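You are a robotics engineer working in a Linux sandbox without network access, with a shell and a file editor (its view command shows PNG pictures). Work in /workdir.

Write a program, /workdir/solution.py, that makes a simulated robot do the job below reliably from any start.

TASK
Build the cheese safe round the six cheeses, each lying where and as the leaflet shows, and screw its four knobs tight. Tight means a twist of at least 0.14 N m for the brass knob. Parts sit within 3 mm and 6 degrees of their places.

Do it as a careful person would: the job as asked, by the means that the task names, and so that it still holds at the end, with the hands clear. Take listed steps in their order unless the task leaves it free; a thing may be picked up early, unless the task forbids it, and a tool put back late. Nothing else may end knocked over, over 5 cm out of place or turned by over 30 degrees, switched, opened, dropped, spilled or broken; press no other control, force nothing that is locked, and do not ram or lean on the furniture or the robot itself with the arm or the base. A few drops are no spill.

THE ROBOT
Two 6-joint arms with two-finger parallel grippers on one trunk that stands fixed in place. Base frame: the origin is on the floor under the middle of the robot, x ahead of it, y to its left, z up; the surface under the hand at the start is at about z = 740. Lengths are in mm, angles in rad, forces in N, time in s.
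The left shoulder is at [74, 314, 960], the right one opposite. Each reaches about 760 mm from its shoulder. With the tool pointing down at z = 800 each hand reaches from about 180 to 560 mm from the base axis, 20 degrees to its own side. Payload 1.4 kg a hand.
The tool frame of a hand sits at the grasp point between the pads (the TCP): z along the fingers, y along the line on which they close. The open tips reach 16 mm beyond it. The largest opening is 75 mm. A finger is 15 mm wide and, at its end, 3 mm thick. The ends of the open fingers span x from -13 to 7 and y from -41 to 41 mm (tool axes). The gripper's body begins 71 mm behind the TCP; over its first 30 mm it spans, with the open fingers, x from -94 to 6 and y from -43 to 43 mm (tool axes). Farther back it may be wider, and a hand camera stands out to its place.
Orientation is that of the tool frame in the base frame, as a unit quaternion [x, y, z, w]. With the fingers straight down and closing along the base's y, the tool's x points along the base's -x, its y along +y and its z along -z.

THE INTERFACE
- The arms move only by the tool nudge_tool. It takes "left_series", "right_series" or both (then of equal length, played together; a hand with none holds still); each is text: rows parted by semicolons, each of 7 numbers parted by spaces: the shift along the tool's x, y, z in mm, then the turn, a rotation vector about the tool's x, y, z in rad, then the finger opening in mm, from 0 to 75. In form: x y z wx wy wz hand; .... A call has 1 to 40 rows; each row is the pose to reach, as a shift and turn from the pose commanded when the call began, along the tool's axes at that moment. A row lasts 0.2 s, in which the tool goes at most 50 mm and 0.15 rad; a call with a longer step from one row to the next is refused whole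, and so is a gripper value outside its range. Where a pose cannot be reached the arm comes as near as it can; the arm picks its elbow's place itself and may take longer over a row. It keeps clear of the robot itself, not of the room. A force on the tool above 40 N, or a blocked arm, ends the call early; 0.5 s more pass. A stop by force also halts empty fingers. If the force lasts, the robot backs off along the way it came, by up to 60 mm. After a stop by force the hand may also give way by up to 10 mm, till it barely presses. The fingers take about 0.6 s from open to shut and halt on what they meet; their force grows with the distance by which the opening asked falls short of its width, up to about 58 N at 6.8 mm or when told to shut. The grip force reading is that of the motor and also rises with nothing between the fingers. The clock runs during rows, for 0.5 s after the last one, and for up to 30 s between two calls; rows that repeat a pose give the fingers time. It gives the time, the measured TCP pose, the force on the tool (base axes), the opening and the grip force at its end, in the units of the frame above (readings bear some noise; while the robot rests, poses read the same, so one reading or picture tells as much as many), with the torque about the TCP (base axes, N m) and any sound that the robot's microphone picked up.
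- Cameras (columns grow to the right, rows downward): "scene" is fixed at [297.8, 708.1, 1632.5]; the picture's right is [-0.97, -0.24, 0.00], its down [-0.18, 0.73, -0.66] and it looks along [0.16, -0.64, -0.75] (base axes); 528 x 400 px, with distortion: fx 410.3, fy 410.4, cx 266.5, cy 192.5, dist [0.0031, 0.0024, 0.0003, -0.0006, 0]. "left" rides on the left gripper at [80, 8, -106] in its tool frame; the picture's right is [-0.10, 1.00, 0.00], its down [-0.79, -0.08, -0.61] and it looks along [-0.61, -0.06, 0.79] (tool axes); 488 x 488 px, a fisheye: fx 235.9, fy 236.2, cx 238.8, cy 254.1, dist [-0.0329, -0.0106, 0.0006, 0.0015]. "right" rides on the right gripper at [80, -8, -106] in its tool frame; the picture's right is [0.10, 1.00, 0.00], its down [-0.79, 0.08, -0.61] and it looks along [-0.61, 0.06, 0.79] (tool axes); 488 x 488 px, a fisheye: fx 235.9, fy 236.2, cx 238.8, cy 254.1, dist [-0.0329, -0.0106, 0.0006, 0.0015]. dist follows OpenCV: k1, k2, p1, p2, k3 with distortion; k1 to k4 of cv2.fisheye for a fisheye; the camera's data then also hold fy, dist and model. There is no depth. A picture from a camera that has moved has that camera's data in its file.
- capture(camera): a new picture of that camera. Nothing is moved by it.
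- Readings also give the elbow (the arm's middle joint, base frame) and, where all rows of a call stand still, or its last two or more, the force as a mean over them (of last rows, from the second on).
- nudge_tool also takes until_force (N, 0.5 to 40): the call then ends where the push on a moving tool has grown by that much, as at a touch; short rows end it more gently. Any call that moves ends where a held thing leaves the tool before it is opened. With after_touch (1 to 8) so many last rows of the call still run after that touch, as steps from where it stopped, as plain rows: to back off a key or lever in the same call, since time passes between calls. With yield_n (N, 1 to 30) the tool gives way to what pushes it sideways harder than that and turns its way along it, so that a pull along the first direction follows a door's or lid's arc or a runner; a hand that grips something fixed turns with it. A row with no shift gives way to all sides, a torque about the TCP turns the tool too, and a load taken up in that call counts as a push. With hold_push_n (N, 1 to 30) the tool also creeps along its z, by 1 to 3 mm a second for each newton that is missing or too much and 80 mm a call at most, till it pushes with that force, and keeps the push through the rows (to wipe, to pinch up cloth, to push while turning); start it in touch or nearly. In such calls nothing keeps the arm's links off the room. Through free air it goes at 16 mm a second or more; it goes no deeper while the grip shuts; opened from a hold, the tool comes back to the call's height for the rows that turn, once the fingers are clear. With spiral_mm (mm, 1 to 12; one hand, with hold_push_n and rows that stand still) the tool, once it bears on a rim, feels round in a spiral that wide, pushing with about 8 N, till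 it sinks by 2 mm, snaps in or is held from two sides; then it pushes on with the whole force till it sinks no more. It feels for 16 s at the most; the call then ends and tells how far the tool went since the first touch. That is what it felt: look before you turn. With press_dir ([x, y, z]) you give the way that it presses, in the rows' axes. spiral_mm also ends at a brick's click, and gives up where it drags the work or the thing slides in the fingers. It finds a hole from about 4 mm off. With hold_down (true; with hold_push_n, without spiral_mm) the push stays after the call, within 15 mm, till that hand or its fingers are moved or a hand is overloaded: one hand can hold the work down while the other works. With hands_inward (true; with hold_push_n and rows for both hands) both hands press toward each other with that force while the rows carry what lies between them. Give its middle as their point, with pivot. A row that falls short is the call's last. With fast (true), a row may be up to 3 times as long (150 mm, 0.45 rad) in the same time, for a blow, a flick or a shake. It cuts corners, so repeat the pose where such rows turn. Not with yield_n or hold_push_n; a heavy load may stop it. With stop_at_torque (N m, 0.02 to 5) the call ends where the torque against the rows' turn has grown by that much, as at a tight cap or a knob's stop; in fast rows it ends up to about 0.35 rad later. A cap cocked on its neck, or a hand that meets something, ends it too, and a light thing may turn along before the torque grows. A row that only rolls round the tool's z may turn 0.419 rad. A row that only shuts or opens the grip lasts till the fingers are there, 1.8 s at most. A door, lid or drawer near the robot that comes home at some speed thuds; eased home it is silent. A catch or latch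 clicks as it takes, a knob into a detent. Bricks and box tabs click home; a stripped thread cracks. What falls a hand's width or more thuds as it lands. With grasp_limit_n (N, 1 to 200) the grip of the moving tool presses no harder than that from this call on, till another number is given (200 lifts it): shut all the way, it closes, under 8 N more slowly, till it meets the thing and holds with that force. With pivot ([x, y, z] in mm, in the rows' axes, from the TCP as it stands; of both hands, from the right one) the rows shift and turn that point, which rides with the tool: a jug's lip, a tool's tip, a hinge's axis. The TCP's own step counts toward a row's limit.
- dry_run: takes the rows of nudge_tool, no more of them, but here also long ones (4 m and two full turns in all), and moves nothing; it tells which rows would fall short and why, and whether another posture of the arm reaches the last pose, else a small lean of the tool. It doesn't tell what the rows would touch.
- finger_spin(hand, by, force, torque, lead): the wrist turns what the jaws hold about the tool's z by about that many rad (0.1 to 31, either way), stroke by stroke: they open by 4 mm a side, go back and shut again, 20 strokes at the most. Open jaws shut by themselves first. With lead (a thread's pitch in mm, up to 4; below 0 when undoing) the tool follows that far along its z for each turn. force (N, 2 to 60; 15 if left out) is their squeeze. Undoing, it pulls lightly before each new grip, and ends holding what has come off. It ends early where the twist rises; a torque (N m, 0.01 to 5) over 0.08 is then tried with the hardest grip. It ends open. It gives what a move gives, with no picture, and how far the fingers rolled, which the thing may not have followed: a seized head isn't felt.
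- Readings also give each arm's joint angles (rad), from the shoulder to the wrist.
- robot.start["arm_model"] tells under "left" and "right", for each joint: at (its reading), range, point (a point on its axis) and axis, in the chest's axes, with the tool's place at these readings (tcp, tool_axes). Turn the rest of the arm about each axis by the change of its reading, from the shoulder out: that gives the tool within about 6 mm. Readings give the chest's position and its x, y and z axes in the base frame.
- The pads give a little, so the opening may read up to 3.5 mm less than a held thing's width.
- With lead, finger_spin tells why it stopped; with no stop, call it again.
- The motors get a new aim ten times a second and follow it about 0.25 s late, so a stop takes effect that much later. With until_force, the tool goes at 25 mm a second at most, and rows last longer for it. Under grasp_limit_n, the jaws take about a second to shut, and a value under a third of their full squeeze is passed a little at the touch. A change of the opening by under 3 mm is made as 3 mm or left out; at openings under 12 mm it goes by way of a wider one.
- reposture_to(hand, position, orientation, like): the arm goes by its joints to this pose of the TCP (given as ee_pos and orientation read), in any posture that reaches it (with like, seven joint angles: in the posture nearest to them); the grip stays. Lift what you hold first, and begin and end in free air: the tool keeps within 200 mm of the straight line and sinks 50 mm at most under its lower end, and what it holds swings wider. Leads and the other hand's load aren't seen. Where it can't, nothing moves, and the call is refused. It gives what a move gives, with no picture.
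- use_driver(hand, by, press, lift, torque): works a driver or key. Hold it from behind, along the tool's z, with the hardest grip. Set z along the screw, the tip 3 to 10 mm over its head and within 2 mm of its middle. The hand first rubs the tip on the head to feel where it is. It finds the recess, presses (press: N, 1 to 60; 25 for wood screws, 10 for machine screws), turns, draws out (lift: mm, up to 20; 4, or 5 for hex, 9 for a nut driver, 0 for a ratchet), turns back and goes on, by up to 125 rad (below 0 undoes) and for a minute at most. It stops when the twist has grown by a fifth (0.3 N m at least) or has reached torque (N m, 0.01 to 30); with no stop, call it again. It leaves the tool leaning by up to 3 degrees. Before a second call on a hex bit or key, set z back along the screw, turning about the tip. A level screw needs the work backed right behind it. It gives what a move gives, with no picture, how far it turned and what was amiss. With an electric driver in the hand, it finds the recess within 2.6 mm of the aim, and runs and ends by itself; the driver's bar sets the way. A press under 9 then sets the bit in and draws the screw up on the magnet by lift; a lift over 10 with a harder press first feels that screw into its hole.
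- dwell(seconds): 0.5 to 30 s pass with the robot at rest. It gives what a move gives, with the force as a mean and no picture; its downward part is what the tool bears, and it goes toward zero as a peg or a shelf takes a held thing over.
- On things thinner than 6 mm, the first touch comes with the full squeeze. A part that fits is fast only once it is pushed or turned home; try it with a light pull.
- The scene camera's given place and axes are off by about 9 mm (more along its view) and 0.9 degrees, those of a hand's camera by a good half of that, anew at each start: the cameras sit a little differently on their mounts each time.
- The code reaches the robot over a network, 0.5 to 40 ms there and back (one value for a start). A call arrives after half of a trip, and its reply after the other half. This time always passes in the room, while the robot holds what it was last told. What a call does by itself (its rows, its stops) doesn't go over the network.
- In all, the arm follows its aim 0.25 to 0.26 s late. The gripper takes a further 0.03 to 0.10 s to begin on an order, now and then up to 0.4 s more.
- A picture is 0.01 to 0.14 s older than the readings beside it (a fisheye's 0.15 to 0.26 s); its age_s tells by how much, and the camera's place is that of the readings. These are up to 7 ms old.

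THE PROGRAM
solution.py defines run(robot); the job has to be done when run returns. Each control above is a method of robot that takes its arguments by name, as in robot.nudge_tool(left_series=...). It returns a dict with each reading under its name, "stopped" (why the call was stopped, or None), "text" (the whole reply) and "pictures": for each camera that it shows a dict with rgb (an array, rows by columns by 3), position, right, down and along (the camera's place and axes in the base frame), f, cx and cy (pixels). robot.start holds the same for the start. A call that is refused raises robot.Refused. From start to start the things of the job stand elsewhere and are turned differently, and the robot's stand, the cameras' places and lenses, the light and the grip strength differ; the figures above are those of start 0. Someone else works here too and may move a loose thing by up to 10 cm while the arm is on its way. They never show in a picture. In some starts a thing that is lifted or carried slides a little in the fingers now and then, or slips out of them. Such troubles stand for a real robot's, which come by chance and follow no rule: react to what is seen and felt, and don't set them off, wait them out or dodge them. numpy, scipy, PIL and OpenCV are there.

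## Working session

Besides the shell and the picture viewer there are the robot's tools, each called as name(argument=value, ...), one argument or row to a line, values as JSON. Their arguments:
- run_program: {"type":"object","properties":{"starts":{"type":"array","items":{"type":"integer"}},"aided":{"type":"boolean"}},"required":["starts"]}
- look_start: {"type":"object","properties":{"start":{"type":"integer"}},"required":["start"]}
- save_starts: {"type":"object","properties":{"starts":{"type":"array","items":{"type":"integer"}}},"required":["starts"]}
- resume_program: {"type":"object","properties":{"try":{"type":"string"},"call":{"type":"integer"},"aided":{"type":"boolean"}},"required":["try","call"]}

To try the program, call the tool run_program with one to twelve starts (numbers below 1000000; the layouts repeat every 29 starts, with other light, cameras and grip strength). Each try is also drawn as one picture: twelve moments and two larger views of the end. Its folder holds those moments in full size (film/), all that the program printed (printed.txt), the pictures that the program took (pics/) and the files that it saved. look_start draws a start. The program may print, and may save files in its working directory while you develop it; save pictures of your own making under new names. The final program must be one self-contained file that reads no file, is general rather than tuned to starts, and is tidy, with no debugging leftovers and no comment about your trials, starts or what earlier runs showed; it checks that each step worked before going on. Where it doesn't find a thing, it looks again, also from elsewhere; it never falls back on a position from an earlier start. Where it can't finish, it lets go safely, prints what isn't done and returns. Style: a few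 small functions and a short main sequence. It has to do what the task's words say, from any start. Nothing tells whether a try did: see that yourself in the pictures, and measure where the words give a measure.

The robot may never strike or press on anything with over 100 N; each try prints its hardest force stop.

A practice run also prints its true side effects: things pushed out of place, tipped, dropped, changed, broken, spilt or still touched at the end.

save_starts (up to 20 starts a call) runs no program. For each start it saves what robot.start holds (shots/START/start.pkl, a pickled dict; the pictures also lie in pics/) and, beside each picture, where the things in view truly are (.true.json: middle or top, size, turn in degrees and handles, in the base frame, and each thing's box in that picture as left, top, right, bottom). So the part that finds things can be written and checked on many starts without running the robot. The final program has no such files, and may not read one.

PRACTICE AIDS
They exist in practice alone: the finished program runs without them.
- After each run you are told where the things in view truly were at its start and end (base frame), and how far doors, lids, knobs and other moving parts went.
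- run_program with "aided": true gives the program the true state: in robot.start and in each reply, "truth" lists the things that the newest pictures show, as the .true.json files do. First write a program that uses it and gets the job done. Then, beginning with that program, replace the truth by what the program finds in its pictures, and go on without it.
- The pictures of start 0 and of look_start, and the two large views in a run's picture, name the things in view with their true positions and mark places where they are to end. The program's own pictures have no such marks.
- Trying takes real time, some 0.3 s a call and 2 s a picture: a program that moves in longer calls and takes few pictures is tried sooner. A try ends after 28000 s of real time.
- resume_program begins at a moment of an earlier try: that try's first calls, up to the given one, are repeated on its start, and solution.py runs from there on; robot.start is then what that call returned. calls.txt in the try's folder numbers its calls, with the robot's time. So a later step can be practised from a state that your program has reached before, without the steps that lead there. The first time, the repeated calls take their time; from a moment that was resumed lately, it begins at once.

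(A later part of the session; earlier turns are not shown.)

```bash
cd /workdir && cat src/f_plan.py
```

```text
# ---------------------------------------------------------------- grasps

LIFT = {"post": 24, "short": 21, "long": 21}  # how far a thing has to come straight up as it is taken
DROP = {"post": 30, "short": 120, "long": 120, "shelf": 50, "roof": 32, "knob": 22}  # and to go down to its place
FORCE = {"post": 40, "short": 25, "long": 25, "shelf": 30, "roof": 45, "knob": 42, **dict.fromkeys(CHEESES, 3.5)}
FINGER_GAP = 5.0
UPRIGHT = 8 * DEG


class Grasps(namedtuple("Grasps", "kind pick held width cost")):
    """One or many ways to hold a thing: tool poses in its frame, as it is taken and once it is lifted."""

    def only(self, index):
        return Grasps(self.kind, *(column[index] for column in self[1:]))

    def taking(self, arm, T, terrain=None):
        """What it costs to take the thing by each grasp, from one pose or from many."""
        tools = T[..., None, :, :] @ self.pick
        return self.cost + awkwardness(arm, tools, self.width + 2 * FINGER_GAP, LIFT.get(self.kind, 10), terrain)

    def leaving(self, arm, goals, terrain=None, rise=None):
        return awkwardness(arm, goals @ self.held, self.width + 6, rise or DROP.get(self.kind, 35), terrain)


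def pinch(point, yaw, tilt, lean=0.0):
    """The tool pose that puts the pads' ends round a point."""
    return pose(point, tool_frame(yaw * DEG, tilt * DEG, lean * DEG)) @ pose(-10 * EZ)


def side_grasps(height, sides, tilts=range(-20, 61, 10), skews=(0,)):
    """Grasps across upright sides, each given as (yaw, width, x, y). A skewed grasp turns the thing as it shuts."""
    for (yaw, width, x, y), half_turn, tilt, skew in itertools.product(sides, (0, 180), (*tilts, 45, 55), skews):
        point = (x, y, max(height, 4.2 + 6 * np.cos(tilt * DEG) + 6.5 * abs(np.sin(tilt * DEG)), 20 * (tilt == 55)))
        yield (pinch(point, yaw + half_turn + skew, tilt), pinch(point, yaw + half_turn, tilt),
               width * (1 + abs(skew) / 75), ((tilt - 15) / 30) ** 2 + abs(skew) / 4 + 10 * (tilt == 55))


def round_grasps(height, width):
    return side_grasps(height, [(yaw, width, 0, 0) for yaw in range(0, 180, 15)])


def log_grasps():
    for yaw, tilt, lean, y in itertools.product((90, 270), range(-20, 51, 10), range(-24, 25, 12), (0, -11, 11)):
        tool = pose((0, y, 13.2), rot(lean * DEG * EY)) @ pinch((0, 0, 1.8 + abs(lean) / 5), yaw, tilt)
        yield tool, tool, 32, ((tilt - 15) / 30) ** 2 + (lean / 10) ** 2 + abs(y) / 20


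def panel_grasps():
    """Pinches on the top bar. They lean no more than a panel can in the rack without jamming."""
    for yaw, tilt, lean, x in itertools.product((0, 180), range(-20, 61, 10), (0, -2.5, 2.5), (0, -25, 25)):
        point = (x, 0, PANEL_HEIGHT - 12)
        yield (pose(point, rot(lean * DEG * EX)) @ pinch((0, 0, 0), yaw, tilt), pinch(point, yaw, tilt), 8,
               ((tilt - 15) / 30) ** 2 + abs(lean) / 4 + abs(x) / 12)


def base_grasps(depth=8):
    """Pinches on the base's walls, with the corner of one fingertip wedged in a socket."""
    for (x, y), yaw, tilt in itertools.product(CORNERS, range(0, 360, 90), range(15, 51, 5)):
        out = np.sign((x, y)) * 14.25 * ((1, 0) if yaw % 180 else (0, 1))
        corner = flat(x + out[0], y + out[1], BASE_TOP - depth, yaw * DEG) @ pose(depth * (np.tan(min(tilt, 45) * DEG) - 1) * EX)
        tool = corner @ pose(R=tool_frame(0, tilt * DEG)) @ pose((-6, 0, -16))
        yield tool, tool, 11.5, ((tilt - 35) / 12) ** 2


def rack_grasps():
    """Pinches on the wall of the panel rack, with one finger in an outer slot; a short panel leaves its ends free."""
    for x, side, yaw, tilt, lean in itertools.product((-78, -40, 0, 40, 78), (-1, 1), (0, 180), (10, 25, 42, 52), range(-30, 31, 6)):
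        tips = pose((x, side * (70.5 - abs(lean) / 12), RACK_TOP - 5), rot(lean * DEG * EX))
        tool = tips @ pinch((0, 0, 0), yaw, tilt) @ pose(-6 * EZ)
        yield tool, tool, 14, (lean / 12) ** 2 + (x / 50) ** 2 + 3 * (tilt > 45)


GRASPS = {kind: Grasps(kind, *map(np.array, zip(*grasps))) for kind, grasps in {
    "white": round_grasps(13, 46), "yellow": round_grasps(11, 46), "knob": round_grasps(11, 22),
    "roof": round_grasps(21, 23), "log": log_grasps(), "short": panel_grasps(), "long": panel_grasps(),
    "square": side_grasps(10, [(0, 46, 0, 0), (90, 46, 0, 0)], skews=(0, -20, 20)),
    "pyramid": side_grasps(9, [(0, 46, 0, 0), (90, 46, 0, 0)], skews=(0, -20, 20)),
    "heart": side_grasps(10, [(90, 50, 0, 8)], skews=(0, -20, 20)),
    "shelf": side_grasps(SHELF_TOP - 8, [(0, 49, 0, 0)]),
    "post": side_grasps(POST_HEIGHT - 28, [(0, 26, 0, 0), (90, 26, 0, 0)]),
    "base": base_grasps(), "panel rack": rack_grasps()}.items()}


def across(height, width, count=2, axis=EZ):
    return [((0, 0, height), rot(k * np.pi / count * axis) @ EX, width) for k in range(count)]


def panel_pinches(half):
    """By the faces of the frame, or by the edges of a bar with a fingertip on the gauze."""
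    faces = [(x, 0, z) for x in (12 - half, -30, 0, 30, half - 12) for z in (12, 54, 96) if z != 54 or abs(x) > 30]
    return [(point, EY, 8) for point in faces] + [((x, 0, PANEL_HEIGHT - 6.5), EZ, 13) for x in (-25, 0, 25)]


PINCHES = {  # where a fallen thing can be pinched: a point, the line on which the fingers close, and the width
    "knob": across(12, 22, 12), "white": across(17, 46, 12), "yellow": across(13, 46, 12), "square": across(12, 46),
    "pyramid": across(9, 46), "log": across(13, 32, 15, EY), "roof": across(24, 23, 12),
    "heart": [((0, 8, 12), EX, 50), ((5, 3, 12), unit(EY + EX), 44), ((-5, 3, 12), unit(EY - EX), 44)],
    "post": across(55, 26) + across(75, 26) + across(95, 26), "shelf": [((0, 0, SHELF_TOP - 8), EY, 49)],
    "short": panel_pinches(67), "long": panel_pinches(92)}


def rescue_grasps(thing):
    """Grasps from above on a thing that has fallen."""
    up, shape = thing.pose()[2, :3], thing.shape
    for (point, line, width), flip, tilt in itertools.product(PINCHES[thing.kind], (1, -1), range(-35, 56, 5)):
        y, z, by_edges = flip * line, unit(line * (line @ up) - up), thing.kind in PANELS and line is EZ
        back = 15 + 6.5 * abs(np.tan(tilt * DEG)) if by_edges else 10
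        tool = pose(point, np.column_stack([np.cross(y, z), y, z]) @ rot(-tilt * DEG * EY)) @ pose(-back * EZ)
        free = SHAPES["palm"].distance(apply(inv(tool), shape.cloud)).min() > 5
        if free and abs(line @ up) < (0.55 if by_edges else 0.92):
            lever = np.linalg.norm(point - shape.middle)
            yield tool, tool, width, ((tilt - 10) / 40) ** 2 + 6 * (line @ up) ** 2 + lever / 40 + 2 * (back - 10)


def grasps_for(thing):
    if thing.tilt() < UPRIGHT:
        return GRASPS[thing.kind]
    rows = list(rescue_grasps(thing))
    if not rows:
        raise Hopeless("the %s lies so that it can't be taken" % thing.kind)
    return Grasps(thing.kind, *map(np.array, zip(*rows)))


# ---------------------------------------------------------------- room to move

MARGINS = (1, 2, 4, 7, 12, 20)


class Terrain:
    """Height maps, a cell to the mm, of all that stands in the room; each is widened by one of the margins."""

    def __init__(self, fixed, things):
        top = fixed.copy()
        solids = [apply(t.pose(), s.rings.reshape(-1, 3)) for t in things for s in t.shape.solids if len(s.rings) > 1]
        for P in sorted(solids, key=lambda P: P[:, 2].max()):
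            cv2.fillConvexPoly(top, cv2.convexHull(np.int32(P[:, 1::-1] - GRID[0, 0, ::-1] + 0.5)), P[:, 2].max())
        self.maps = [cv2.dilate(top, cv2.getStructuringElement(cv2.MORPH_ELLIPSE, (2 * m + 1,) * 2)) for m in MARGINS]

    def clearance(self, P, drop=0.0):
        """The widest margin that each cloud of points keeps, if they all sank by `drop`."""
        i, j = (np.clip(P[..., k] - GRID[0, 0, k] + 0.5, 0, self.maps[0].shape[k] - 1).astype(int) for k in (0, 1))
        return np.take((0, *MARGINS), sum((top[i, j] < P[..., 2] - drop).all(-1) for top in self.maps))


def hand_cloud(opening):
    """Points on the hand for one or many openings."""
    clouds = [SHAPES[kind].cloud for kind in ("finger+", "finger-", "palm")]
    side = np.repeat([0.5, -0.5, 0], [len(c) for c in clouds])
    return np.vstack(clouds) + np.multiply.outer(opening, side)[..., None] * EY


HAND_SAG = np.clip(0.06 * np.linalg.norm(hand_cloud(0) - 16 * EZ, axis=1), 0.5, 8)


def above(tools, by):
    """Poses drawn back from grasps: upward along the pads, and a little along the fingers."""
    return shifted(tools, by * unit(EZ - tools[..., :3, 1] * tools[..., 2:3, 1] - 0.8 * tools[..., :3, 2]))


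def retreat(arm, T, by):
    """The pose drawn back from a grasp by this much, or as far as the arm reaches."""
    tools = np.array([above(T, part * by) for part in np.linspace(0.1, 1, 10)])
    return tools[max(np.minimum.accumulate(arm.reach(tools) > 0.03).sum() - 1, 0)]


def awkwardness(arm, tools, opening, rise, terrain=None):
    """A cost for each tool pose that grows near the arm's limits and near obstacles; infinite where it won't do."""
    margin = np.min([arm.reach(T) for T in (tools, shifted(tools, rise * EZ), above(tools, 35))], 0)
    cost = np.where(margin > 0.05, 0.15 / np.maximum(margin, 0.05), np.inf)
    for T in arm.blocked:
        cost += 4 * (np.linalg.norm((tools - T)[..., :3, :] * (200, 200, 200, 1), axis=(-1, -2)) < 130)
    if terrain:
        fits = np.isfinite(cost)
        cloud = hand_cloud(np.broadcast_to(opening, cost.shape)[fits])
        room = np.min([terrain.clearance(placed(cloud, T), HAND_SAG) for T in (tools[fits], above(tools[fits], 20))], 0)
        cost[fits] += np.where(room > 0, 8 / np.maximum(room, 1), np.inf)
    return cost


def arm_balls(arm, q):
    """Centres of balls of 50 mm radius that cover an arm and its hand."""
    points, axes, T = arm.links_at(q)
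    hand = [(-44, 0, -125), (-44, 0, -75), (-10, 0, -30), (25, 0, -125), (85, 0, -120)]
    return np.vstack([link_balls(points, axes)[0], apply(T, hand)])


def path_room(arm, path, terrain):
    """The least clearance along a path, as a share of what is wanted there; less is wanted near its ends."""
    tools, cloud = np.array([arm.links_at(q)[2] for q in path]), hand_cloud(max(arm.width, arm.opening))
    if arm.held:
        cloud = np.vstack([cloud, apply(arm.held.local(), arm.held.shape.cloud)])
    P = placed(cloud, tools)
    at_ends = np.max([m * (terrain.clearance(P[[0, -1]], m) >= m) for m in MARGINS], 0)
    wanted = np.min(0.12 * np.linalg.norm(P[:, None] - P[[0, -1]], axis=3).max(2) + 0.5 * at_ends, 1)
    share = terrain.clearance(P, np.minimum(wanted, 15)[:, None]) / np.clip(wanted, 0.1, 12)
    for other in arm.belief.arms:
        if other is not arm:
            mine = np.concatenate([P[:, ::8], [arm_balls(arm, q) for q in path]], 1)
            apart = np.linalg.norm(mine[:, :, None] - arm_balls(other, other.q), axis=3).min(2) - 50
            apart[:, P[:, ::8].shape[1]:] -= 50
            share = np.minimum(share, apart.min(1) / np.clip(wanted, 0.1, 25))
    return share[wanted > 1.5].min(initial=1)


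def route(arm, goal, terrain):
    """A smooth path in joint space to a pose; it rises over what is in the way."""
    ends, rng = np.array([ik(arm.side, arm.aim), arm.joints_for(goal)]), np.random.default_rng(len(arm.blocked))
    t, best = np.linspace(0, 1, 41)[:, None], (0, None)
    blend = np.array([1, 5, 10, 10, 5, 1]) * t ** np.arange(6) * (1 - t) ** np.arange(5, -1, -1)
    for n in range(80):
        vias = []
        for q in ends:
            T, rise = fk(arm.side, q), min(25 * n, 260) * rng.uniform(0.2, 1)
            inward = unit(((60, 300 * arm.side, 0) - T[:3, 3]) * (1, 1, 0))
            aside = inward * rng.uniform(-0.1, 0.7) + np.append(rng.normal(0, 0.25, 2), 0) * (n > 10)
            via = ik(arm.side, shifted(T, rise * (EZ + aside)))
            vias += [np.clip(via, Q_LOW + (0, 0, 0.35, 0, 0, 0), Q_HIGH - 0.03)] * 2
        path = blend @ [ends[0], *vias, ends[1]]
        best = max(best, (path_room(arm, path, terrain), path), key=lambda option: option[0])
        if best[0] > 0.95 - n / 100:
            return best[1]
    raise Trouble("no free path for the %s arm" % arm.hand)
```

```bash
cd /workdir && cat src/g_job.py
```

```text
# ---------------------------------------------------------------- the work place

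THREAD = 6.0  # how high a knob sits on its stud before it is turned
PLACES = {  # in the base's frame, in the leaflet's order
    "pyramid": [flat(0, 0, BASE_TOP)], "white": [flat(-52, 0, BASE_TOP)], "yellow": [flat(52, 0, BASE_TOP)],
    "shelf": [flat(0, 0, BASE_TOP)], "heart": [flat(-52, 0, BASE_TOP + SHELF_TOP)],
    "log": [flat(0, 0, BASE_TOP + SHELF_TOP)], "square": [flat(52, 0, BASE_TOP + SHELF_TOP)],
    "post": [flat(*corner, BASE_TOP, k * np.pi / 2) for k, corner in enumerate(CORNERS)],
    "short": [flat(x, 0, BASE_TOP, np.pi / 2) for x in (-100, 100)], "long": [flat(0, y, BASE_TOP) for y in (-75, 75)],
    "roof": [flat(0, 0, BASE_TOP + POST_HEIGHT)],
    "knob": [flat(*corner, BASE_TOP + POST_HEIGHT + ROOF_THICK + THREAD) for corner in CORNERS]}


class Job:
    """The arms, the things, the room round them, and how far the work has come."""

    def __init__(self, robot):
        self.belief = Belief()
        self.arms = self.left, self.right = [Arm(robot, self.belief, hand) for hand in SIDE]
        kinds = ("base", "roof", "shelf", "post rack", "panel rack", *CHEESES) + ("knob", "post") * 4 + PANELS * 2
        self.things = self.belief.things = [Frame(self.belief, kind) for kind in kinds]
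        self.base, self.roof, self.shelf, post_rack, self.rack = self.things[:5]
        for post, x in zip(self.all("post"), POST_SLOTS):
            post.put(post_rack, flat(x, 0, POST_RACK_TOP), spread(0.5, 0.5, 0.5, 0.7, 0.7, 2))
        for panel, y in zip(self.all("short") + self.all("long"), PANEL_SLOTS):
            panel.put(self.rack, flat(0, y, 6), spread(3, 0.5, 0.5, 1, 0.2, 0.3))
        self.slots = {t: [(t.parent, t.local())] for t in self.things if t.parent}
        self.table = self.fixed = self.site = self.rack_home = None
        self.unchecked, self.checks, self.askew, self.tight = set(), Counter(), set(), set()

    def all(self, *kinds):
        return [t for t in self.things if t.kind in kinds]

    def on_table(self):
        return [t for t in self.things if t.known and t.parent is None]

    def standing(self):
        return [t for t in self.belief.bodies() if t.parent not in self.arms]

    def missing(self):
        return [t for t in self.things if not t.known]

    def fallen(self):
        """The parts that have come to lie on their sides or on something, the uppermost first."""
        return sorted((t for t in self.on_table() if t.kind in PLACES
                       and (t.tilt() > UPRIGHT or t.pose()[2, 3] + t.shape.low[2] > TABLE + 3)), key=lambda t: -t.top())

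    def map_room(self, table):
        """Notes where the table is, and keeps the hands off the leaflet, the wall and the robot's own body."""
        x, y = np.moveaxis(GRID, 2, 0)
        tall = (~table & (x > np.percentile(x[table], 35))) | (np.hypot(x - 65, np.abs(y) - 300) < 85)
        top = np.where(tall, 1100, np.where((x < 150) & (np.abs(y) < 450), 915, TABLE))
        self.table = self.belief.table = table
        self.fixed = np.int16(np.kron(top, np.ones((int(CELL),) * 2)))

    def terrain(self, *without):
        return Terrain(self.fixed, [t for t in self.standing() if t not in without])

    def go(self, arm, T):
        arm.follow(route(arm, T, self.terrain()))
        note("  LAG", arm.lag()) if np.linalg.norm(arm.lag()) > 7 else 0
        arm.check_lag()

    def park(self, arm):
        if gap(arm.pose(), parking(arm))[0] > 30:
            self.go(arm, parking(arm))

    def make_way(self, arm):
        self.park(self.right if arm is self.left else self.left)

    def catch_up(self):
        """Sets the arms' models back to the present after work on older pictures."""
        for arm in self.arms:
            arm.read(arm.reply)


def parking(arm):
    return pose((300, 500 * arm.side, 1010), tool_frame(0.5 * arm.side, 0.2))


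# ---------------------------------------------------------------- looking

VIEWS = (((420, 60, 1070), -9, 30, 0), ((400, 170, 1020), -50, 25, 10), ((340, 60, 990), 14, 8, -8),
         ((330, 330, 1010), 6, 10, 0), ((440, 380, 1010), -6, 32, 0), ((390, 430, 1000), -75, 15, 20))
SPOTS = [(x, y, TABLE) for x in (270, 480, 680) for y in (-100, 150, -350, 400)]


def sweep(arm, T):
    """Goes to a pose high over the table."""
    arm.follow(np.linspace(ik(arm.side, arm.aim), arm.joints_for(T), 20))


def overview(arm):
    for (x, y, z), yaw, tilt, lean in VIEWS:
        frame = tool_frame(yaw * arm.side * DEG, tilt * DEG, lean * arm.side * DEG)
        sweep(arm, pose((x, y * arm.side - 40, z), frame))
        yield arm.look()
    sweep(arm, parking(arm))


def calibrate(job, pictures):
    """Learns the errors of one arm and its camera from how its pictures show the fingers and the base."""
    parts = pictures[0].arm.parts
    best_fit(pictures[0].recall(), parts, 12, 0.8)
    for picture in pictures:
        find([job.base], [picture], 0.5, sigma=lying(30, 8))
        if job.base.known:
            return [best_fit(picture.recall(), parts + [job.base], 8) for picture in pictures]
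    raise Hopeless("the base is nowhere to be seen")


def survey(job):
    """Photographs the table with both hands, calibrates them on the base, and finds the things."""
    sweep(job.left, parking(job.left))
    right, left = list(overview(job.right)), list(overview(job.left))
    calibrate(job, right)
    calibrate(job, left)
    for picture in right:
        best_fit(picture.recall(), [job.base], 8)
    for least, *kinds in (0.5, "roof", "shelf"), (0.5, "post rack"), (0.5, "panel rack"), (0.62, *SMALL), (0.55, *SMALL):
        find([t for t in job.missing() if t.kind in kinds], right + left, least)
    job.map_room(Overhead(right + left).table_top(job.on_table()))
    job.site = job.base.pose()
    job.catch_up()
    note("MISSING", [t.kind for t in job.missing()])


def view(job, spot, count, far):
    """Moves the handier arm to look at a spot from several sides, and gives a picture from each."""
    tools = np.array([pose(spot, tool_frame(yaw * DEG, tilt * DEG)) @ pose((-24, 0, -far))
                      for yaw in range(0, 360, 20) for tilt in range(-15, 46, 15)])
    terrain, eyes = job.terrain(), tools[:, :3] @ (80, 0, -106, 1)
    slant = np.abs(np.linalg.norm(unit(eyes - spot)[:, :2], axis=1) - 0.5)
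    costs = {arm: awkwardness(arm, tools, 75, 0, terrain) + 2 * slant + 3 * bool(arm.held) for arm in job.arms}
    arm, cost = min(costs.items(), key=lambda option: option[1].min())
    job.make_way(arm)
    for _ in range(count):
        if np.isfinite(cost.min()):
            job.go(arm, tools[cost.argmin()])
            cost += 2 * np.exp(-np.sum((eyes - eyes[cost.argmin()]) ** 2, 1) / 150 ** 2)
            yield arm.look()


def seats(job, thing):
    """Where a thing belongs, as pairs of what it stands in and its pose there."""
    options = job.slots.get(thing, []) + [(job.base, T) for T in PLACES.get(thing.kind, [])]
    return [(parent, T) for parent, T in options if parent.known]


def adopt(job, thing):
    """Notes what a found thing stands on, if it is upright on the table, in its slot or about in its place."""
    for parent, seat in seats(job, thing) + [(None, flat(*thing.pose()[:2, 3], TABLE - thing.shape.low[2]))]:
        T = inv(parent.pose()) @ thing.pose() if parent else thing.pose()
        x, y, z = apply(inv(seat), T[:3, 3])
        if thing.tilt() < UPRIGHT and abs(x) < (30 if thing.kind in PANELS else 10) and abs(y) < 10 and -10 < z < 4:
            return thing.put(parent, flat(*T[:2, 3], seat[2, 3], yaw_of(T)), lying(1, 1.5))


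def look_for(job, thing, spot, close):
    """Looks for a thing round a spot, from afar or from close by, and tells whether it was found."""
    def guesses(overhead, thing, count):
        former = [thing.pose()] * close + thing.trail + [parent.pose() @ T for parent, T in seats(job, thing)]
        near = job.table & (np.linalg.norm(GRID - spot[:2], axis=2) < (60 if close else 280))
        new = overhead.anywhere(thing, count, near) if thing.trail and thing.kind in PLACES else overhead.standing(thing, count)
        return new + [Guess(T, spread(3, 3, 2, 3, 3, 4), 0.03) for T in former]
    pictures = []
    for picture in view(job, spot, 2 + close, 85 + np.ptp(thing.shape.box, axis=0).max() / 2 if close else 217):
        fit(picture, picture.arm.parts + [t for t in job.on_table() if t is not thing])
        pictures.append(picture)
    checkpoint(job, "look#")
    find([thing], pictures, 0.5 if close else 0.35, guesses)
    snap(pictures[-1].recall(), [thing] * thing.known + pictures[-1].arm.parts) if pictures else 0
    job.catch_up()
    note("SEARCH", thing.kind, np.round(spot), "close" * close, *[brief(thing.pose()), thing.tilt() / DEG] * thing.known)
    return thing.known


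def search(job, thing):
    """Looks for a missing thing: where it was last, and then all over the table."""
    last = [np.append(T[:2, 3], heights(job.standing())[cells(T[:3, 3])]) for T in thing.trail[::-1]]
    others = sorted(np.array(SPOTS), key=lambda spot: np.linalg.norm(spot - (last + SPOTS)[0]))
    for spot in last + others + last:
        if look_for(job, thing, spot, False) and look_for(job, thing, thing.middle(), True):
            return adopt(job, thing)
    raise Hopeless("the %s is nowhere to be seen" % thing.kind)


def match_up(picture, thing, *others, enough=0.68):
    """Fits things to a picture, allowing that the first has shifted; tells how well it and its riders matched."""
    arm, belief, group = picture.arm, thing.belief, thing.with_riders()
    loose = thing.parent if "rack" in str(getattr(thing.parent, "kind", "")) else thing
    sigma, jolts = lying(6, 4), np.random.default_rng(0).normal(size=(7, 6)) * np.c_[[0, 1, 1, 1, 2, 2, 2]]
    if thing is arm.held:
        swing, sink = np.r_[0 * EY, EY], np.r_[-(arm.pose() @ PADS)[2, :3], 0 * EY]
        sigma = spread(4, 0.3, 4, 0.5, 5, 0.5)
        jolts = [k * swing for k in (0, 1.5, -1.5, 3, -3, 5, -5)] + [k * sink for k in (2, 4, 6)]
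    mean, cov, results, hidden = belief.mean, belief.cov, [], edges_in_view(picture, group) < 15
    for jolt in (None, *jolts):
        belief.mean, belief.cov, start = mean, cov, 0 * mean
        if results:
            loose.loosen(sigma * np.maximum(1, np.abs(jolt)))
            belief.loosen(arm.slack, 2 * arm.SLACK * (thing is not arm.held))
            start[loose.index] = jolt * sigma
        scores = fit(picture, [thing, *others], 9 if results else 7, jolt=start)
        match = 0.5 if hidden else overall([scores[t] for t in group if t in scores])
        results.append((match - 0.08 * bool(results), belief.mean, belief.cov, len(results), scores))
        if hidden or max(result[0] for result in results) > min(enough, 1 if len(results) < 4 and not group[1:] else 0.52):
            break
    match, belief.mean, belief.cov, width, scores = max(results, key=lambda result: result[0])
    if match < 0.3:
        belief.mean, belief.cov = mean, cov
    note("  see", arm.hand, "%.2f:" % match, *["%s %.2f/%d" % (t.kind, *v) for t, v in scores.items()], "WIDE%d %.2f" % (width, results[0][0]) if width else "", "HIDDEN" * bool(hidden))
    return match


def observe(arm, thing, *others):
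    picture = arm.look()
    match = match_up(picture, thing, *others, *arm.parts)
    snap(picture, [thing, *others, *arm.parts])
    return match


def give_up_on(thing):
    thing.lose()
    raise Trouble("the %s is not where it should be" % thing.kind)


def glance(job, picture):
    """Notices if something nearby, which the picture should show well, has gone from its place."""
    belief, eye = job.belief, picture.arm.camera.pose()[:3, 3]
    for thing in job.on_table():
        group = thing.with_riders()
        if not thing.losses and np.linalg.norm(thing.middle() - eye) < 330 and edges_in_view(picture, group) > 25:
            saved = belief.mean, belief.cov
            thing.loosen(lying(2, 2))
            match = overall(fit(picture, group).values())
            belief.mean, belief.cov = saved
            note("  glance", thing.kind, match, edges_in_view(picture, group)) if match < 0.4 else 0
            if match < 0.2:
                give_up_on(thing)


# ---------------------------------------------------------------- choosing how to move a thing

Move = namedtuple("Move", "cost arm grasp goal")
DETOUR = 9.0  # what it costs to set a thing down on the way and take it anew


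def alike(kind, T):
    """All poses in which a thing looks the same as in this one."""
    n = TURNS.get(kind, 2)
    return np.array([T @ flat(0, 0, 0, 2 * np.pi * k / n) for k in range(n)])


def goals_of(job, kind):
    return np.concatenate([alike(kind, job.site @ place) for place in PLACES[kind]])


def plan_move(job, thing, goals, penalty=0.0, rise=None):
    """The easiest arm, grasp and goal by which to move a thing in one go."""
    terrain, grasps, best = job.terrain(thing), grasps_for(thing), Move(np.inf, None, None, None)
    for arm in job.arms:
        take = grasps.taking(arm, thing.pose(), terrain)
        usable = grasps.only(np.isfinite(take))
        before = take[np.isfinite(take)] + np.reshape(penalty, (-1, 1)) + np.zeros((len(goals), 1))
        bound = before + in_parts(lambda part: usable.leaving(arm, part[:, None], rise=rise), goals)
        for chunk in np.array_split(np.argsort(bound, None), bound.size // 100 + 1):
            k, g = np.unravel_index(chunk, bound.shape) if bound.size else ([], [])
            if not len(k) or bound[k[0], g[0]] + 0.4 > best.cost or np.isinf(bound[k[0], g[0]]):
                break
            cost = before[k, g] + usable.only(g).leaving(arm, goals[k], terrain, rise)
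            if cost.min() < best.cost:
                best = Move(cost.min(), arm, usable.only(g[cost.argmin()]), goals[k[cost.argmin()]])
    return best


def least_distance(distance, thing, poses):
    """The least value of a map under a thing, for each pose."""
    cloud = np.vstack([thing.shape.cloud * (k, k, 0) for k in (1, 0.5)])
    return distance[cells(placed(cloud[np.unique(cloud // 12, axis=0, return_index=True)[1]], poses))].min(-1)


def onward_cost(job, thing, stops, goals):
    """What it would cost to bring a thing from each of some places to one of its goals."""
    def cost(part):
        free = grasps.taking(arm, part) + leave
        best = np.argsort(free)[:, :4]
        return np.minimum(free.min(1) + 20, (grasps.only(best).taking(arm, part, terrain) + leave[best]).min(1))
    terrain, grasps, least = job.terrain(thing), GRASPS[thing.kind], 60.0
    for arm in job.arms:
        leave = np.minimum(np.min([grasps.leaving(arm, goal, terrain) for goal in goals], 0), 30)
        least = np.minimum(least, in_parts(cost, stops))
    return least


def stopovers(job, thing, goals, keep_free=False):
    """Free places on the table for a thing, and how ill each suits it on its way to one of its goals."""
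    kind, spots, taken = thing.kind, GRID[::7, ::7], covered([t for t in job.on_table() if t is not thing]) | keep_free
    room = np.minimum(distances(job.table) - 5, distances(~taken))
    yaws = np.arange(0, 2 * np.pi / TURNS.get(kind, 2) - 0.1, np.pi / 6)
    stops = np.array([flat(x, y, TABLE - thing.shape.low[2], yaw)
                      for x, y in spots[(room[cells(spots)] > 25) & (spots[..., 0] < 640)] for yaw in yaws])
    stops = stops[in_parts(lambda part: least_distance(room, thing, part), stops) > (15 if kind in SMALL else 25)]
    stops = stops[np.argsort(np.linalg.norm((2 * stops - thing.pose() - goals[0])[:, :2, 3], axis=1))[:480 * len(yaws)]]
    stops = np.random.default_rng(0).permutation(stops)[:160 * len(yaws)]
    if not len(stops):
        raise Trouble("there is no room on the table for the " + kind)
    cost = onward_cost(job, thing, stops, goals) + 60 / np.clip(least_distance(room, thing, stops), 20, 60)
    cost += np.linalg.norm(stops[:, :2, 3] - goals[0, :2, 3], axis=1) / 300
    stops = np.array([alike(kind, T) for T in stops])
    return stops.reshape(-1, 4, 4), np.repeat(cost, stops.shape[1])


def tipping_axis(T):
    """The axis of its own about which a thing in this pose has been tipped."""
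    return unit(np.cross(T[2, :3], EZ)) if T[2, 2] > -0.96 else EY


def tipped(thing, stops, cost, axes, most):
    """The best places, also with the thing tipped about axes of its own: a hand may not turn far enough to right it."""
    best, angles = np.argsort(cost)[:480], np.arange(0, most, (12 if thing.kind in SMALL else 90) * DEG)
    rests = [inv(resting(thing.shape)) @ resting(thing.shape, rot(angle * axis)) for axis in axes for angle in angles]
    poses = np.concatenate([stops[best] @ rest for rest in rests])
    tilt = np.arccos(np.clip(poses[:, 2, 2], -1, 1))
    top_ahead = 1 + poses[:, 0, 2]  # what stays on its side is easiest to right with its top toward the robot
    return poses, np.tile(cost[best], len(rests)) + 12 * tilt + 10 * (tilt > 0.8) * top_ahead


# ---------------------------------------------------------------- taking and leaving

PADS = pose(10 * EZ, rot(-35 * DEG * EY))  # what a held thing turns about; z is the camera's line of sight


def hover(job, arm, thing, grasp):
    """Brings the open fingers over a thing, and takes a close look at it."""
    root = thing if thing.parent in (None, job.base) else thing.parent
    arm.opening = grasp.width + 2 * FINGER_GAP
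    for _ in range(3):
        before = thing.pose()
        job.go(arm, retreat(arm, before @ grasp.pick, max(35, thing.top() - (before @ grasp.pick)[2, 3] + 32)))
        root.loosen(lying(2, 2))
        if thing.kind in PANELS:
            thing.loosen(spread(1.5, 0.3, 0, 2, 0, 0))
        picture = arm.look()
        match = match_up(picture, thing, *[t for t in root.with_riders() if t is not thing], *arm.parts)
        snap(picture, root.with_riders() + arm.parts)
        if match < 0.36:
            give_up_on(min(root, thing, key=lambda t: t.losses))
        glance(job, picture)
        note("  moved", brief(inv(before) @ thing.pose()))
        if gap(before, thing.pose())[0] < 9:
            break


def pick(job, move, thing):
    """Takes a thing up, and looks how it lies in the hand."""
    if move.arm is None:
        raise Trouble("the %s is out of reach" % thing.kind)
    arm, grasp = move.arm, move.grasp
    note("PICK", thing.kind, move.cost, arm.hand, "tilt", np.arcsin(-(thing.pose() @ grasp.pick)[2, 0]) / DEG, "w", grasp.width, brief(thing.pose())[:2], thing.tilt() / DEG, "->", brief(move.goal), np.arccos(move.goal[2, 2] * .99999) / DEG, np.arcsin(-(move.goal @ grasp.pick)[2, 0]) / DEG)
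    job.make_way(arm)
    hover(job, arm, thing, grasp)
    before, racked = thing.pose(), thing.parent is job.rack
    arm.line(before @ grasp.pick)
    arm.settle(before @ grasp.pick)
    off = inv(arm.pose()) @ before @ grasp.pick
    note("  at grasp", brief(off), "lag", arm.lag())
    arm.grip(FORCE[thing.kind])
    note("  grip", arm.width, arm.reply[arm.hand + "_grip_force"], arm.lag())
    low = arm.pose()
    if not 0.6 * grasp.width - 2 < arm.width < grasp.width + 6:
        arm.blocked.append(low)
        give_up_on(thing)
    slip = twist(np.array([off[0, 3], 0, off[2, 3], 0, rotvec(off[:3, :3])[1], 0]))
    sigma = spread(1.2, 0.5, 0.25, 1, 1.5, 1) if thing.kind in SMALL else spread(1.5, 0.5, 1.5, 1, 2, 1)
    thing.put(arm, slip @ inv(grasp.held), sigma * (3 if thing.tilt() > UPRIGHT else 1), PADS).trail = [before]
    arm.held, arm.held_width = thing, arm.width
    job.askew.discard(thing)
    arm.line(shifted(low, LIFT.get(thing.kind, 8) * EZ), 6)
    arm.line(retreat(arm, shifted(low, LIFT.get(thing.kind, 8) * EZ), 25))
    if racked and observe(arm, *job.rack.with_riders()) < 0.45 and not arm.has_dropped():
        arm.line(low, 6)
        arm.held, arm.blocked = None, arm.blocked + [low]
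        thing.put(job.rack, inv(job.rack.pose()) @ before, spread(3, 0.5, 0.5, 1, 0.2, 0.3))
        raise Trouble("the rack came up with the panel")
    observe(arm, thing)
    note("  in hand", job.belief.mean[thing.index] / spread(1, 1, 1, 1, 1, 1), "lag", arm.lag(), arm.width, arm.reply[arm.hand + "_grip_force"])
    return arm


def holding(arm, goal, height=0.0):
    """The tool pose that holds the thing in the hand at some height over its goal."""
    return shifted(goal, height * EZ) @ inv(arm.held.local())


def check_hold(job, arm, parent, local):
    """Looks at the held thing, which may have slid in the fingers, and at the place where it is to be set."""
    thing, group = arm.held, parent.with_riders() if parent else []
    if arm.has_dropped():
        raise Trouble("the %s has slipped out of the fingers" % thing.kind)
    thing.loosen(spread(0.4, 0.1, 0.1 if thing.kind in SMALL else 0.4, 0.1, 0.4, 0.1))
    picture = arm.look()
    match = match_up(picture, thing, *arm.parts)
    if not parent:
        glance(job, picture)
    elif edges_in_view(picture, group) > 30 and match_up(picture, *group) < 0.25:
        snap(picture, [thing, *group, *arm.parts])
        give_up_on(parent)
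    snap(picture, [thing, *group, *arm.parts])
    if np.any(np.abs(job.belief.mean[thing.index]) > spread(4, 4, 4, 4, 4, 4)):
        tool = holding(arm, parent.pose() @ local if parent else local)
        if np.isinf(awkwardness(arm, tool[None], arm.width + 6, 10, job.terrain())[0]):
            raise Trouble("the %s has slid too far in the fingers" % thing.kind)
    return match


def release(arm, parent, local, sigma):
    """Lets go of a thing that has come to rest about at this pose, draws the hand back and looks at it."""
    thing, arm.held = arm.held, None
    thing.put(parent, local, sigma)
    arm.open(arm.width + (7 if parent else 14))
    arm.line(retreat(arm, arm.pose(), max(35, thing.top() - arm.pose()[2, 3] + 28)))
    if thing.tilt() > UPRIGHT:
        thing.lose()
    elif observe(arm, thing, *[t for t in (parent.with_riders() if parent else []) if t is not thing]) < 0.3:
        give_up_on(thing)
    note("  left at", brief(inv(local) @ thing.local()))


def lay(job, arm, parent, local):
    """Sets the held thing down on the table (no parent) or, with more care, on the base."""
    def goal():
        return parent.pose() @ local if parent else local
    thing, drift = arm.held, np.zeros(3)
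    job.go(arm, holding(arm, goal(), DROP.get(thing.kind, 35) + 12 if parent else 30))
    check_hold(job, arm, parent, local)
    arm.line(holding(arm, goal(), 5), 8)
    if parent:
        arm.settle(holding(arm, goal(), 4))
        check_hold(job, arm, parent, local)
    for allowed in (0.8, 1.1, np.inf):
        arm.settle(holding(arm, shifted(goal(), -0.5 * drift), 2.5), 0.5, 4)
        note("  over", brief(inv(goal()) @ thing.pose()))
        arm.nudge(-3.8 * EZ, step=2)
        drift = (thing.pose() - goal())[:3, 3] * (1, 1, 0)
        note("  down", brief(inv(goal()) @ thing.pose()), "lag", arm.lag(), "tool", brief(inv(goal()) @ arm.pose()))
        if not parent or np.linalg.norm(drift) < allowed:
            break
        arm.nudge(3.8 * EZ)
    T = inv(goal()) @ thing.pose()
    release(arm, parent, local @ flat(*T[:2, 3], 0, yaw_of(T)), lying(1.2, 2))


def set_aside(job, thing, goals, keep_free=False):
    """Moves a thing to a free spot on the table from which it can go on to one of its goals; rights it if it fell."""
    stops, cost = stopovers(job, thing, goals, keep_free)
    if thing.tilt() > UPRIGHT:
        most = thing.tilt() + (0.1 if thing.kind in SMALL else 0.8)
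        stops, cost = tipped(thing, stops, cost, [tipping_axis(thing.pose())], most)
    move = plan_move(job, thing, stops, cost, 30)
    lay(job, pick(job, move, thing), None, move.goal)


def put_down(job, arm):
    """Frees a hand by setting what it holds on the table."""
    thing, hold = arm.held, inv(arm.held.local())
    axes = [hold[:3, 1], -hold[:3, 1], tipping_axis(thing.trail[-1])]
    stops, cost = tipped(thing, *stopovers(job, thing, goals_of(job, thing.kind)), axes, 3.1)
    near = np.argsort(cost + awkwardness(arm, stops @ hold, 0, 30))[:400]
    cost = cost[near] + awkwardness(arm, stops[near] @ hold, arm.width + 14, 30, job.terrain())
    if np.isinf(cost.min()):
        raise Trouble("there is no place to set down the " + thing.kind)
    note("PUT DOWN", thing.kind, brief(stops[near[cost.argmin()]]))
    job.make_way(arm)
    lay(job, arm, None, stops[near[cost.argmin()]])


# ---------------------------------------------------------------- getting over troubles

def draw_back(job, arm):
    """Takes a hand up into free air, and notes whether it still holds its thing."""
    if arm.held and not arm.has_dropped():
        arm.grip(FORCE[arm.held.kind])
    if arm.has_dropped():
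        arm.held.lose()
        arm.held = None
    if not arm.held and arm.opening == 0:
        arm.open(arm.width + 10)
    terrain, cloud = job.terrain(), hand_cloud(arm.width)
    if arm.held:
        cloud = np.vstack([cloud, apply(arm.held.local(), arm.held.shape.cloud)])
    tools = np.array([shifted(arm.pose(), h * EZ) if arm.held else above(arm.pose(), h) for h in range(0, 141, 10)])
    clear = (terrain.clearance(placed(cloud, tools), 8) > 2) | (arm.reach(tools) < 0.03)
    if clear.argmax() or np.linalg.norm(arm.lag()) > 8:
        arm.line(tools[max(clear.argmax(), 1)], 6)


def recover(job):
    """Finds what is lost, frees the hands, and sets what has fallen upright on the table."""
    for _ in range(12):
        if job.missing():
            search(job, job.missing()[0])
        elif job.left.held or job.right.held:
            put_down(job, job.left if job.left.held else job.right)
        elif job.fallen():
            thing = job.fallen()[0]
            make_room(job, thing)
            set_aside(job, thing, goals_of(job, thing.kind))
        else:
            return
    raise Hopeless("a fallen part can't be set upright")


def report(job, trouble):
    """Tells of a trouble, after which all that lies loose on the base has to be checked again."""
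    print("Trouble:", trouble)
    job.unchecked.update(job.all("shelf", *CHEESES))


def persist(job, step, *args):
    """Carries out a step; after a trouble, puts things right and tries anew."""
    for attempt in range(8):
        try:
            for arm in job.arms if attempt else ():
                draw_back(job, arm)
            recover(job)
            return step(job, *args)
        except (Trouble, job.left.robot.Refused) as trouble:
            note("TROUBLE", trouble)
            report(job, trouble)
    raise Hopeless("a step failed time and again")
```

```bash
cd /workdir && cat src/d_find.py
```

```text
# ---------------------------------------------------------------- finding things

CELL = 3.0
GRID = np.stack(np.meshgrid(np.arange(90, 880, CELL), np.arange(-760, 690, CELL), indexing="ij"), -1)
TURNS = {"knob": 12, "white": 12, "yellow": 12, "square": 4, "pyramid": 4, "heart": 1, "post": 1}  # else two look alike
NEAR_TURNS = {"post": 4, "post rack": 2, "panel rack": 2}  # so many turns look nearly alike
FALLS = {  # how a thing can lie other than upright: tipped by so many degrees, after a turn by so many
    "knob": [(90, 0), (180, 0)], "white": [(90, 0)], "yellow": [(90, 0)], "square": [(90, 0)],
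    "pyramid": [(113, 0), (180, 0)], "heart": [(90, 45), (90, 270)], "log": [(a, 0) for a in range(60, 181, 24)],
    "post": [(30, 0), (60, 0), (90, 0)], **dict.fromkeys(PANELS, [(25, 90), (55, 90), (90, 90)])}
Guess = namedtuple("Guess", "pose sigma bonus")
Offer = namedtuple("Offer", "worth match kind guess pose")


def cells(P):
    """The cells of the grid under some points."""
    index = np.int32((P[..., :2] - GRID[0, 0]) / CELL + 0.5).clip(0, np.array(GRID.shape[:2]) - 1)
    return index[..., 0], index[..., 1]


def covered(things, T=None):
    """The cells under some things, or under one in another pose."""
    mask = np.zeros(GRID.shape[:2], np.uint8)
    for thing in things:
        corners = np.column_stack(cells(apply(thing.pose() if T is None else T, thing.shape.box))[::-1])
        cv2.fillConvexPoly(mask, cv2.convexHull(np.int32(corners)), 1)
    return mask > 0


def distances(mask):
    """How far each cell of the grid lies inside a mask."""
    return cv2.distanceTransform(np.uint8(mask), cv2.DIST_L2, 3) * CELL


def heights(things):
    """A map of how high the table and the tops of some things are."""
    tops = np.full(GRID.shape[:2], TABLE)
    for thing in things:
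        top = apply(thing.pose(), thing.shape.solids[0].rings[-1, 0])[2] if thing.kind in SLABS else thing.top()
        tops = np.maximum(tops, top * (distances(covered([thing])) > 5))
    return tops


def resting(shape, R=np.eye(3)):
    """The pose in which a turned shape touches the plane z = 0, with its middle over the origin."""
    return pose(-np.append((R @ shape.middle)[:2], (shape.cloud @ R[2]).min()), R)


def toppled(shape, T, ground):
    """A pose set down on uneven ground as it is, and, if that lowers it, tilted as far as it would fall."""
    turns = np.vstack([(0, 0), *(disc(a * DEG, n=16) for a in range(3, 41, 3))])
    poses = np.array([pose(apply(T, shape.middle), rot((a, b, 0)) @ T[:3, :3]) for a, b in turns]) @ pose(-shape.middle)
    P = placed(shape.cloud, poses)
    lift = (ground[cells(P)] - P[..., 2]).max(1)
    return [shifted(poses[k], lift[k] * EZ) for k in sorted({0, (lift + 4 * np.hypot(*turns.T)).argmin()})]


def hidden_by(picture, bodies):
    """The pixels that these bodies or the other arm cover."""
    C, mask = picture.arm.camera.pose(), np.zeros(picture.raw.shape[:2], np.uint8)
    clouds = [apply(inv(C) @ b.pose(), s.rings.reshape(-1, 3)) for b in bodies for s in b.shape.solids if len(s.rings) > 1]
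    for arm in picture.arm.belief.arms:
        if arm is not picture.arm:
            centres, radius = link_balls(*arm.links()[:2])
            clouds += [c + radius * np.vstack([np.eye(3), -np.eye(3)]) for c in apply(inv(C), centres)]
    for X in clouds:
        if np.linalg.norm(X.mean(0)) > 50 and X[:, 2].min() > -40:
            X = X[::len(X) // 40 + 1]
            cv2.fillConvexPoly(mask, cv2.convexHull(np.int32(picture.project((X[:, None] + X).reshape(-1, 3)))), 1)
    return cv2.dilate(mask, np.ones((3, 3))) > 0


def like_paint(tones, paint):
    return 1 / (1 + (np.sum(((tones - TONES[paint, :3]) / TONES[paint, 3:] / (1.8, 1.3, 1.3)) ** 2, -1) / 6) ** 2)


def like_table(tones, clear):
    """How much each pixel looks like the table, in the light or in shadow."""
    blues = tones[clear & (np.abs(tones[..., 1] + 0.3) < 0.12) & (tones[..., 0] > 4)]
    light, blue, green = np.median(np.vstack([blues, TONES[PAINT["table"], :3]]), 0)
    dark = 10 / np.exp(tones[..., 0])
    misfit = ((np.maximum(tones[..., 1] - blue * (1 - dark + 10 / np.exp(light)), 0) / (0.08 + 0.3 * dark)) ** 2
              + ((tones[..., 2] - green) / (0.04 + 0.2 * dark)) ** 2 + (np.maximum(tones[..., 0] - light, 0) / 0.25) ** 4)
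    return 1 / (1 + (misfit / 4) ** 2)


def top_view(thing, rest):
    """Marks (x, y, height, paint) on a resting thing and its riders as seen from above, and on the table round it."""
    cloud = apply(rest, thing.shape.points)
    low, high = cloud.min(0)[:2] - 14, cloud.max(0)[:2] + 14
    step = np.clip((high - low).max() / 60, 1, 3)
    xy = np.stack(np.meshgrid(*(np.arange(a, b, step) for a, b in zip(low, high)), indexing="ij"), -1)
    height, paint = np.zeros(xy.shape[:2]), np.zeros(xy.shape[:2], np.uint8)
    rays = unit(np.dstack([xy, np.full(xy.shape[:2], -1e5)])).reshape(-1, 3)
    for part in thing.with_riders():
        T = inv(part.pose()) @ thing.pose() @ inv(rest)
        for solid in part.shape.solids:
            z = 1e5 + (solid.hit(apply(T, 1e5 * EZ), rays @ T[:3, :3].T)[0] * rays[:, 2]).reshape(height.shape)
            paint[z > height], height = solid.paint, np.maximum(height, z)
    depth, away = (cv2.distanceTransform(np.uint8(m), cv2.DIST_L2, 3) * step for m in (paint > 0, paint == 0))
    marks, some = np.dstack([xy, np.round(height / 8) * 8, paint]), np.random.default_rng(0).permutation
    rim = (depth > 2) & ((depth < 10) | (paint == PAINT["mat"]) | (height > 100))
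    rim &= (paint != PAINT["hole"]) & (paint != PAINT["vague"]) & ((paint != PAINT["brass"]) | (height.max() < 100))
    inside = np.vstack([some(marks[(paint == p) & rim])[:60] for p in np.unique(paint[rim])])
    around = some(marks[(away > 3) & (away < 9)])[:50]
    around[:, 2] = np.round(min(cloud[:, 2].max(), 56) / 12) * 8
    return ([(x, y, z, int(p)) for x, y, z, p in group] for group in (inside, around))


class Overhead:
    """Maps from above: how much each spot, at a given height, looks like a given paint in some pictures.

    Pixels that the known things account for are left out.
    """

    def __init__(self, pictures):
        bodies = pictures[0].arm.belief.bodies()
        standing = [b for b in bodies if not isinstance(b.parent, Linkage)]
        slabs = [b for b in standing if b.kind in SLABS]
        self.ground, self.tops, self.views, self.maps = heights(slabs), heights(standing), [], {}
        for picture in pictures:
            C, tones = picture.recall().arm.camera.pose(), picture.tones(picture.rgb)
            clear = picture.shows(np.moveaxis(np.indices(tones.shape[:2]), 0, 2))
            clear &= ~hidden_by(picture, [b for b in bodies if b not in slabs])
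            for slab in slabs:
                clear &= ~hidden_by(picture, [slab]) | np.all([like_paint(tones, p) < 0.3 for p in set(slab.shape.paint)], 0)
            self.views.append((picture, C, np.float32(np.dstack([tones, like_table(tones, clear), clear]))))

    def likeness(self, paint, height):
        if (paint, height) not in self.maps:
            total, weights = 0.005 * (paint == PAINT["table"]), 0.01
            for picture, C, layers in self.views:
                X = np.float32(apply(inv(C), np.dstack([GRID, self.ground + height])))
                far, seen = np.linalg.norm(X, axis=2), cv2.remap(layers, np.float32(picture.project(X)), None, 1)
                weight, table = seen[..., 4] * (350 / far) ** 3 * (C[2, 3] - TABLE) / far, seen[..., 3]
                like = 1.4 * table if paint == PAINT["table"] else (1 - table ** 2) * like_paint(seen[..., :3], paint)
                total, weights = total + weight * like, weights + weight
            self.maps[paint, height] = np.float32(np.minimum(total / weights, 1))
        return self.maps[paint, height]

    def table_top(self, things):
        """Where the table's top is, with all that lies on it."""
        seen = cv2.morphologyEx(np.uint8(self.likeness(PAINT["table"], 0) > 0.5), cv2.MORPH_OPEN, np.ones((3, 3)))
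        _, labels, stats, _ = cv2.connectedComponentsWithStats(seen)
        top = (labels == 1 + stats[1:, -1].argmax()) | covered(things)
        ends = top[:, np.abs(GRID[0, :, 1]) > 470].sum(1)  # between the ends, the robot's stand is as blue as the table
        top[:np.flatnonzero(ends[:100] < ends[100:150].mean() / 2).max(initial=0) + 1] = top[:, [0, -1]] = False
        return cv2.morphologyEx(np.pad(np.uint8(top), 20), cv2.MORPH_CLOSE, np.ones((35, 35)))[20:-20, 20:-20] > 0

    def candidates(self, thing, allowed, count, fall=(0, 0)):
        """The poses at which the maps look most like the thing, upright or fallen, and how much they do."""
        rest = resting(thing.shape, rot(fall[0] * DEG * EY) @ rot(fall[1] * DEG * EZ))
        inside, around = top_view(thing, rest)
        folds = 1 if fall[0] % 180 else TURNS.get(thing.kind, 2)
        yaws = np.arange(0, 360 / folds if folds < 12 else 1, 4 if np.ptp(thing.shape.box, axis=0).max() > 120 else 12) * DEG

        def match(marks, yaw):
            total = np.zeros(np.add(GRID.shape[:2], 120), np.float32)
            for x, y, height, paint in marks:
                i, j = 60 - np.round(rot(yaw * EZ)[:2, :2] @ (x, y) / CELL).astype(int)
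                total[i:i + len(GRID), j:j + GRID.shape[1]] += self.likeness(paint, height)
            return total[60:-60, 60:-60] / len(marks)
        scores = np.empty((len(yaws), *allowed.shape), np.float32)
        for k, yaw in enumerate(yaws):
            scores[k] = (match(inside, yaw) * match(around, yaw)) ** 2 * allowed
        for _ in range(count):
            k, i, j = np.unravel_index(scores.argmax(), scores.shape)
            if scores[k, i, j] > 0.02:
                yield flat(*GRID[i, j], self.ground[i, j], yaws[k]) @ rest, scores[k, i, j]
            turn = np.abs(np.angle(np.exp(1j * folds * (yaws - yaws[k])))) / folds
            scores[turn < 0.5, max(i - 5, 0):i + 6, max(j - 5, 0):j + 7] = 0

    def standing(self, thing, count, sigma=lying(3, 5)):
        """Guesses at where a thing stands upright on the table."""
        others = [t for t in thing.belief.things if t.known and t.parent is None]
        free = ~covered(others) & (self.table_top(others) | (thing.kind in SLABS))
        return [Guess(T, sigma, 0.3 * likeness) for T, likeness in self.candidates(thing, free, count + 3)]

    def anywhere(self, thing, count, allowed):
        """Guesses at where and how a thing has come to lie."""
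        found = [option for fall in [(0, 0)] + FALLS.get(thing.kind, [])
                 for option in self.candidates(thing, allowed, count + (3 if thing.kind == "knob" else 2), fall)]
        found += [(flat(*(T[:2, 3] + aside), 0, yaw_of(T)), 0) for T in thing.trail[-1:] for aside in [0, *disc(10, n=6)]]
        guesses = []
        for T, likeness in found:
            bonus = 0.1 * likeness - 0.03 * (T[2, 2] < 0.9)
            poses = toppled(thing.shape, T, self.tops)
            if likeness or not poses[1:]:
                guesses.append(Guess(T if likeness else poses[0], lying(4, 6), bonus))
            if poses[1:]:
                guesses += [Guess(leaning, spread(4, 4, 4, 8, 8, 6), bonus - 0.04) for leaning in poses]
        return guesses


def try_pose(thing, guess, pictures):
    """Fits a thing from a guessed pose in the pictures that show it best, and tells how well it matched."""
    T, group, worth = guess.pose, thing.with_riders(), []
    thing.put(None, T, guess.sigma, flat(*apply(T, thing.shape.middle)[:2], T[2, 3], yaw_of(T)))
    for picture in pictures:
        far = np.linalg.norm(picture.recall().arm.camera.pose()[:3, 3] - T[:3, 3])
        worth.append(edges_in_view(picture, group) / far ** 2)
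    best = [pictures[i] for i in np.argsort(worth)[::-1][:3] if worth[i] > 0]
    effort = (12, 12) if guess.sigma[0] > 10 else (7, 5)
    return overall([score for picture in best for score in fit(picture.recall(), group, *effort).values()])


def offers_for(thing, guesses, pictures):
    """How well each guess turns out, the best first; the belief stays as it was."""
    belief, offers = thing.belief, []
    for guess in guesses:
        saved = belief.mean.copy(), belief.cov.copy()
        match = try_pose(thing, guess, pictures)
        offers.append(Offer(match + guess.bonus, match, thing.kind, guess, thing.pose()))
        (belief.mean, belief.cov), thing.known = saved, False
    return sorted(offers, key=lambda offer: -offer.worth)


def find(things, pictures, least, guesser=Overhead.standing, **options):
    """Looks for things in some pictures; the best matches claim their places first."""
    for thing in things:
        thing.known = False
    if not things or not pictures:
        return
    overhead, offers = Overhead(pictures), []
    for kind in dict.fromkeys(t.kind for t in things):
        thing, *more = [t for t in things if t.kind == kind]
        first, n = offers_for(thing, guesser(overhead, thing, 1 + len(more), **options), pictures), NEAR_TURNS.get(kind, 0)
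        turned = [o.guess._replace(pose=o.pose @ flat(0, 0, 0, 2 * np.pi * k / n)) for o in first[:4] for k in range(n)]
        second = offers_for(thing, turned, pictures)
        offers += first + second + offers_for(thing, [o.guess._replace(pose=o.pose) for o in second[:4]], pictures)
    for offer in sorted(offers, key=lambda offer: -offer.worth):
        thing = next((t for t in things if t.kind == offer.kind and not t.known), None)
        rivals = [t.middle() for t in things[0].belief.things if t.known and (t in things or t.kind == offer.kind)]
        if thing and offer.match > least and all(np.linalg.norm(p - apply(offer.pose, thing.shape.middle)) > 19 for p in rivals):
            try_pose(thing, offer.guess, pictures)
    note("  offers", [(o.kind, round(o.match, 2), o.pose[:3, 3].round(), round(np.arccos(o.pose[2, 2] * .99999) / DEG), round(yaw_of(o.pose) / DEG)) for o in sorted(offers, key=lambda o: -o[0])[:5] if len(things) < 4])
```

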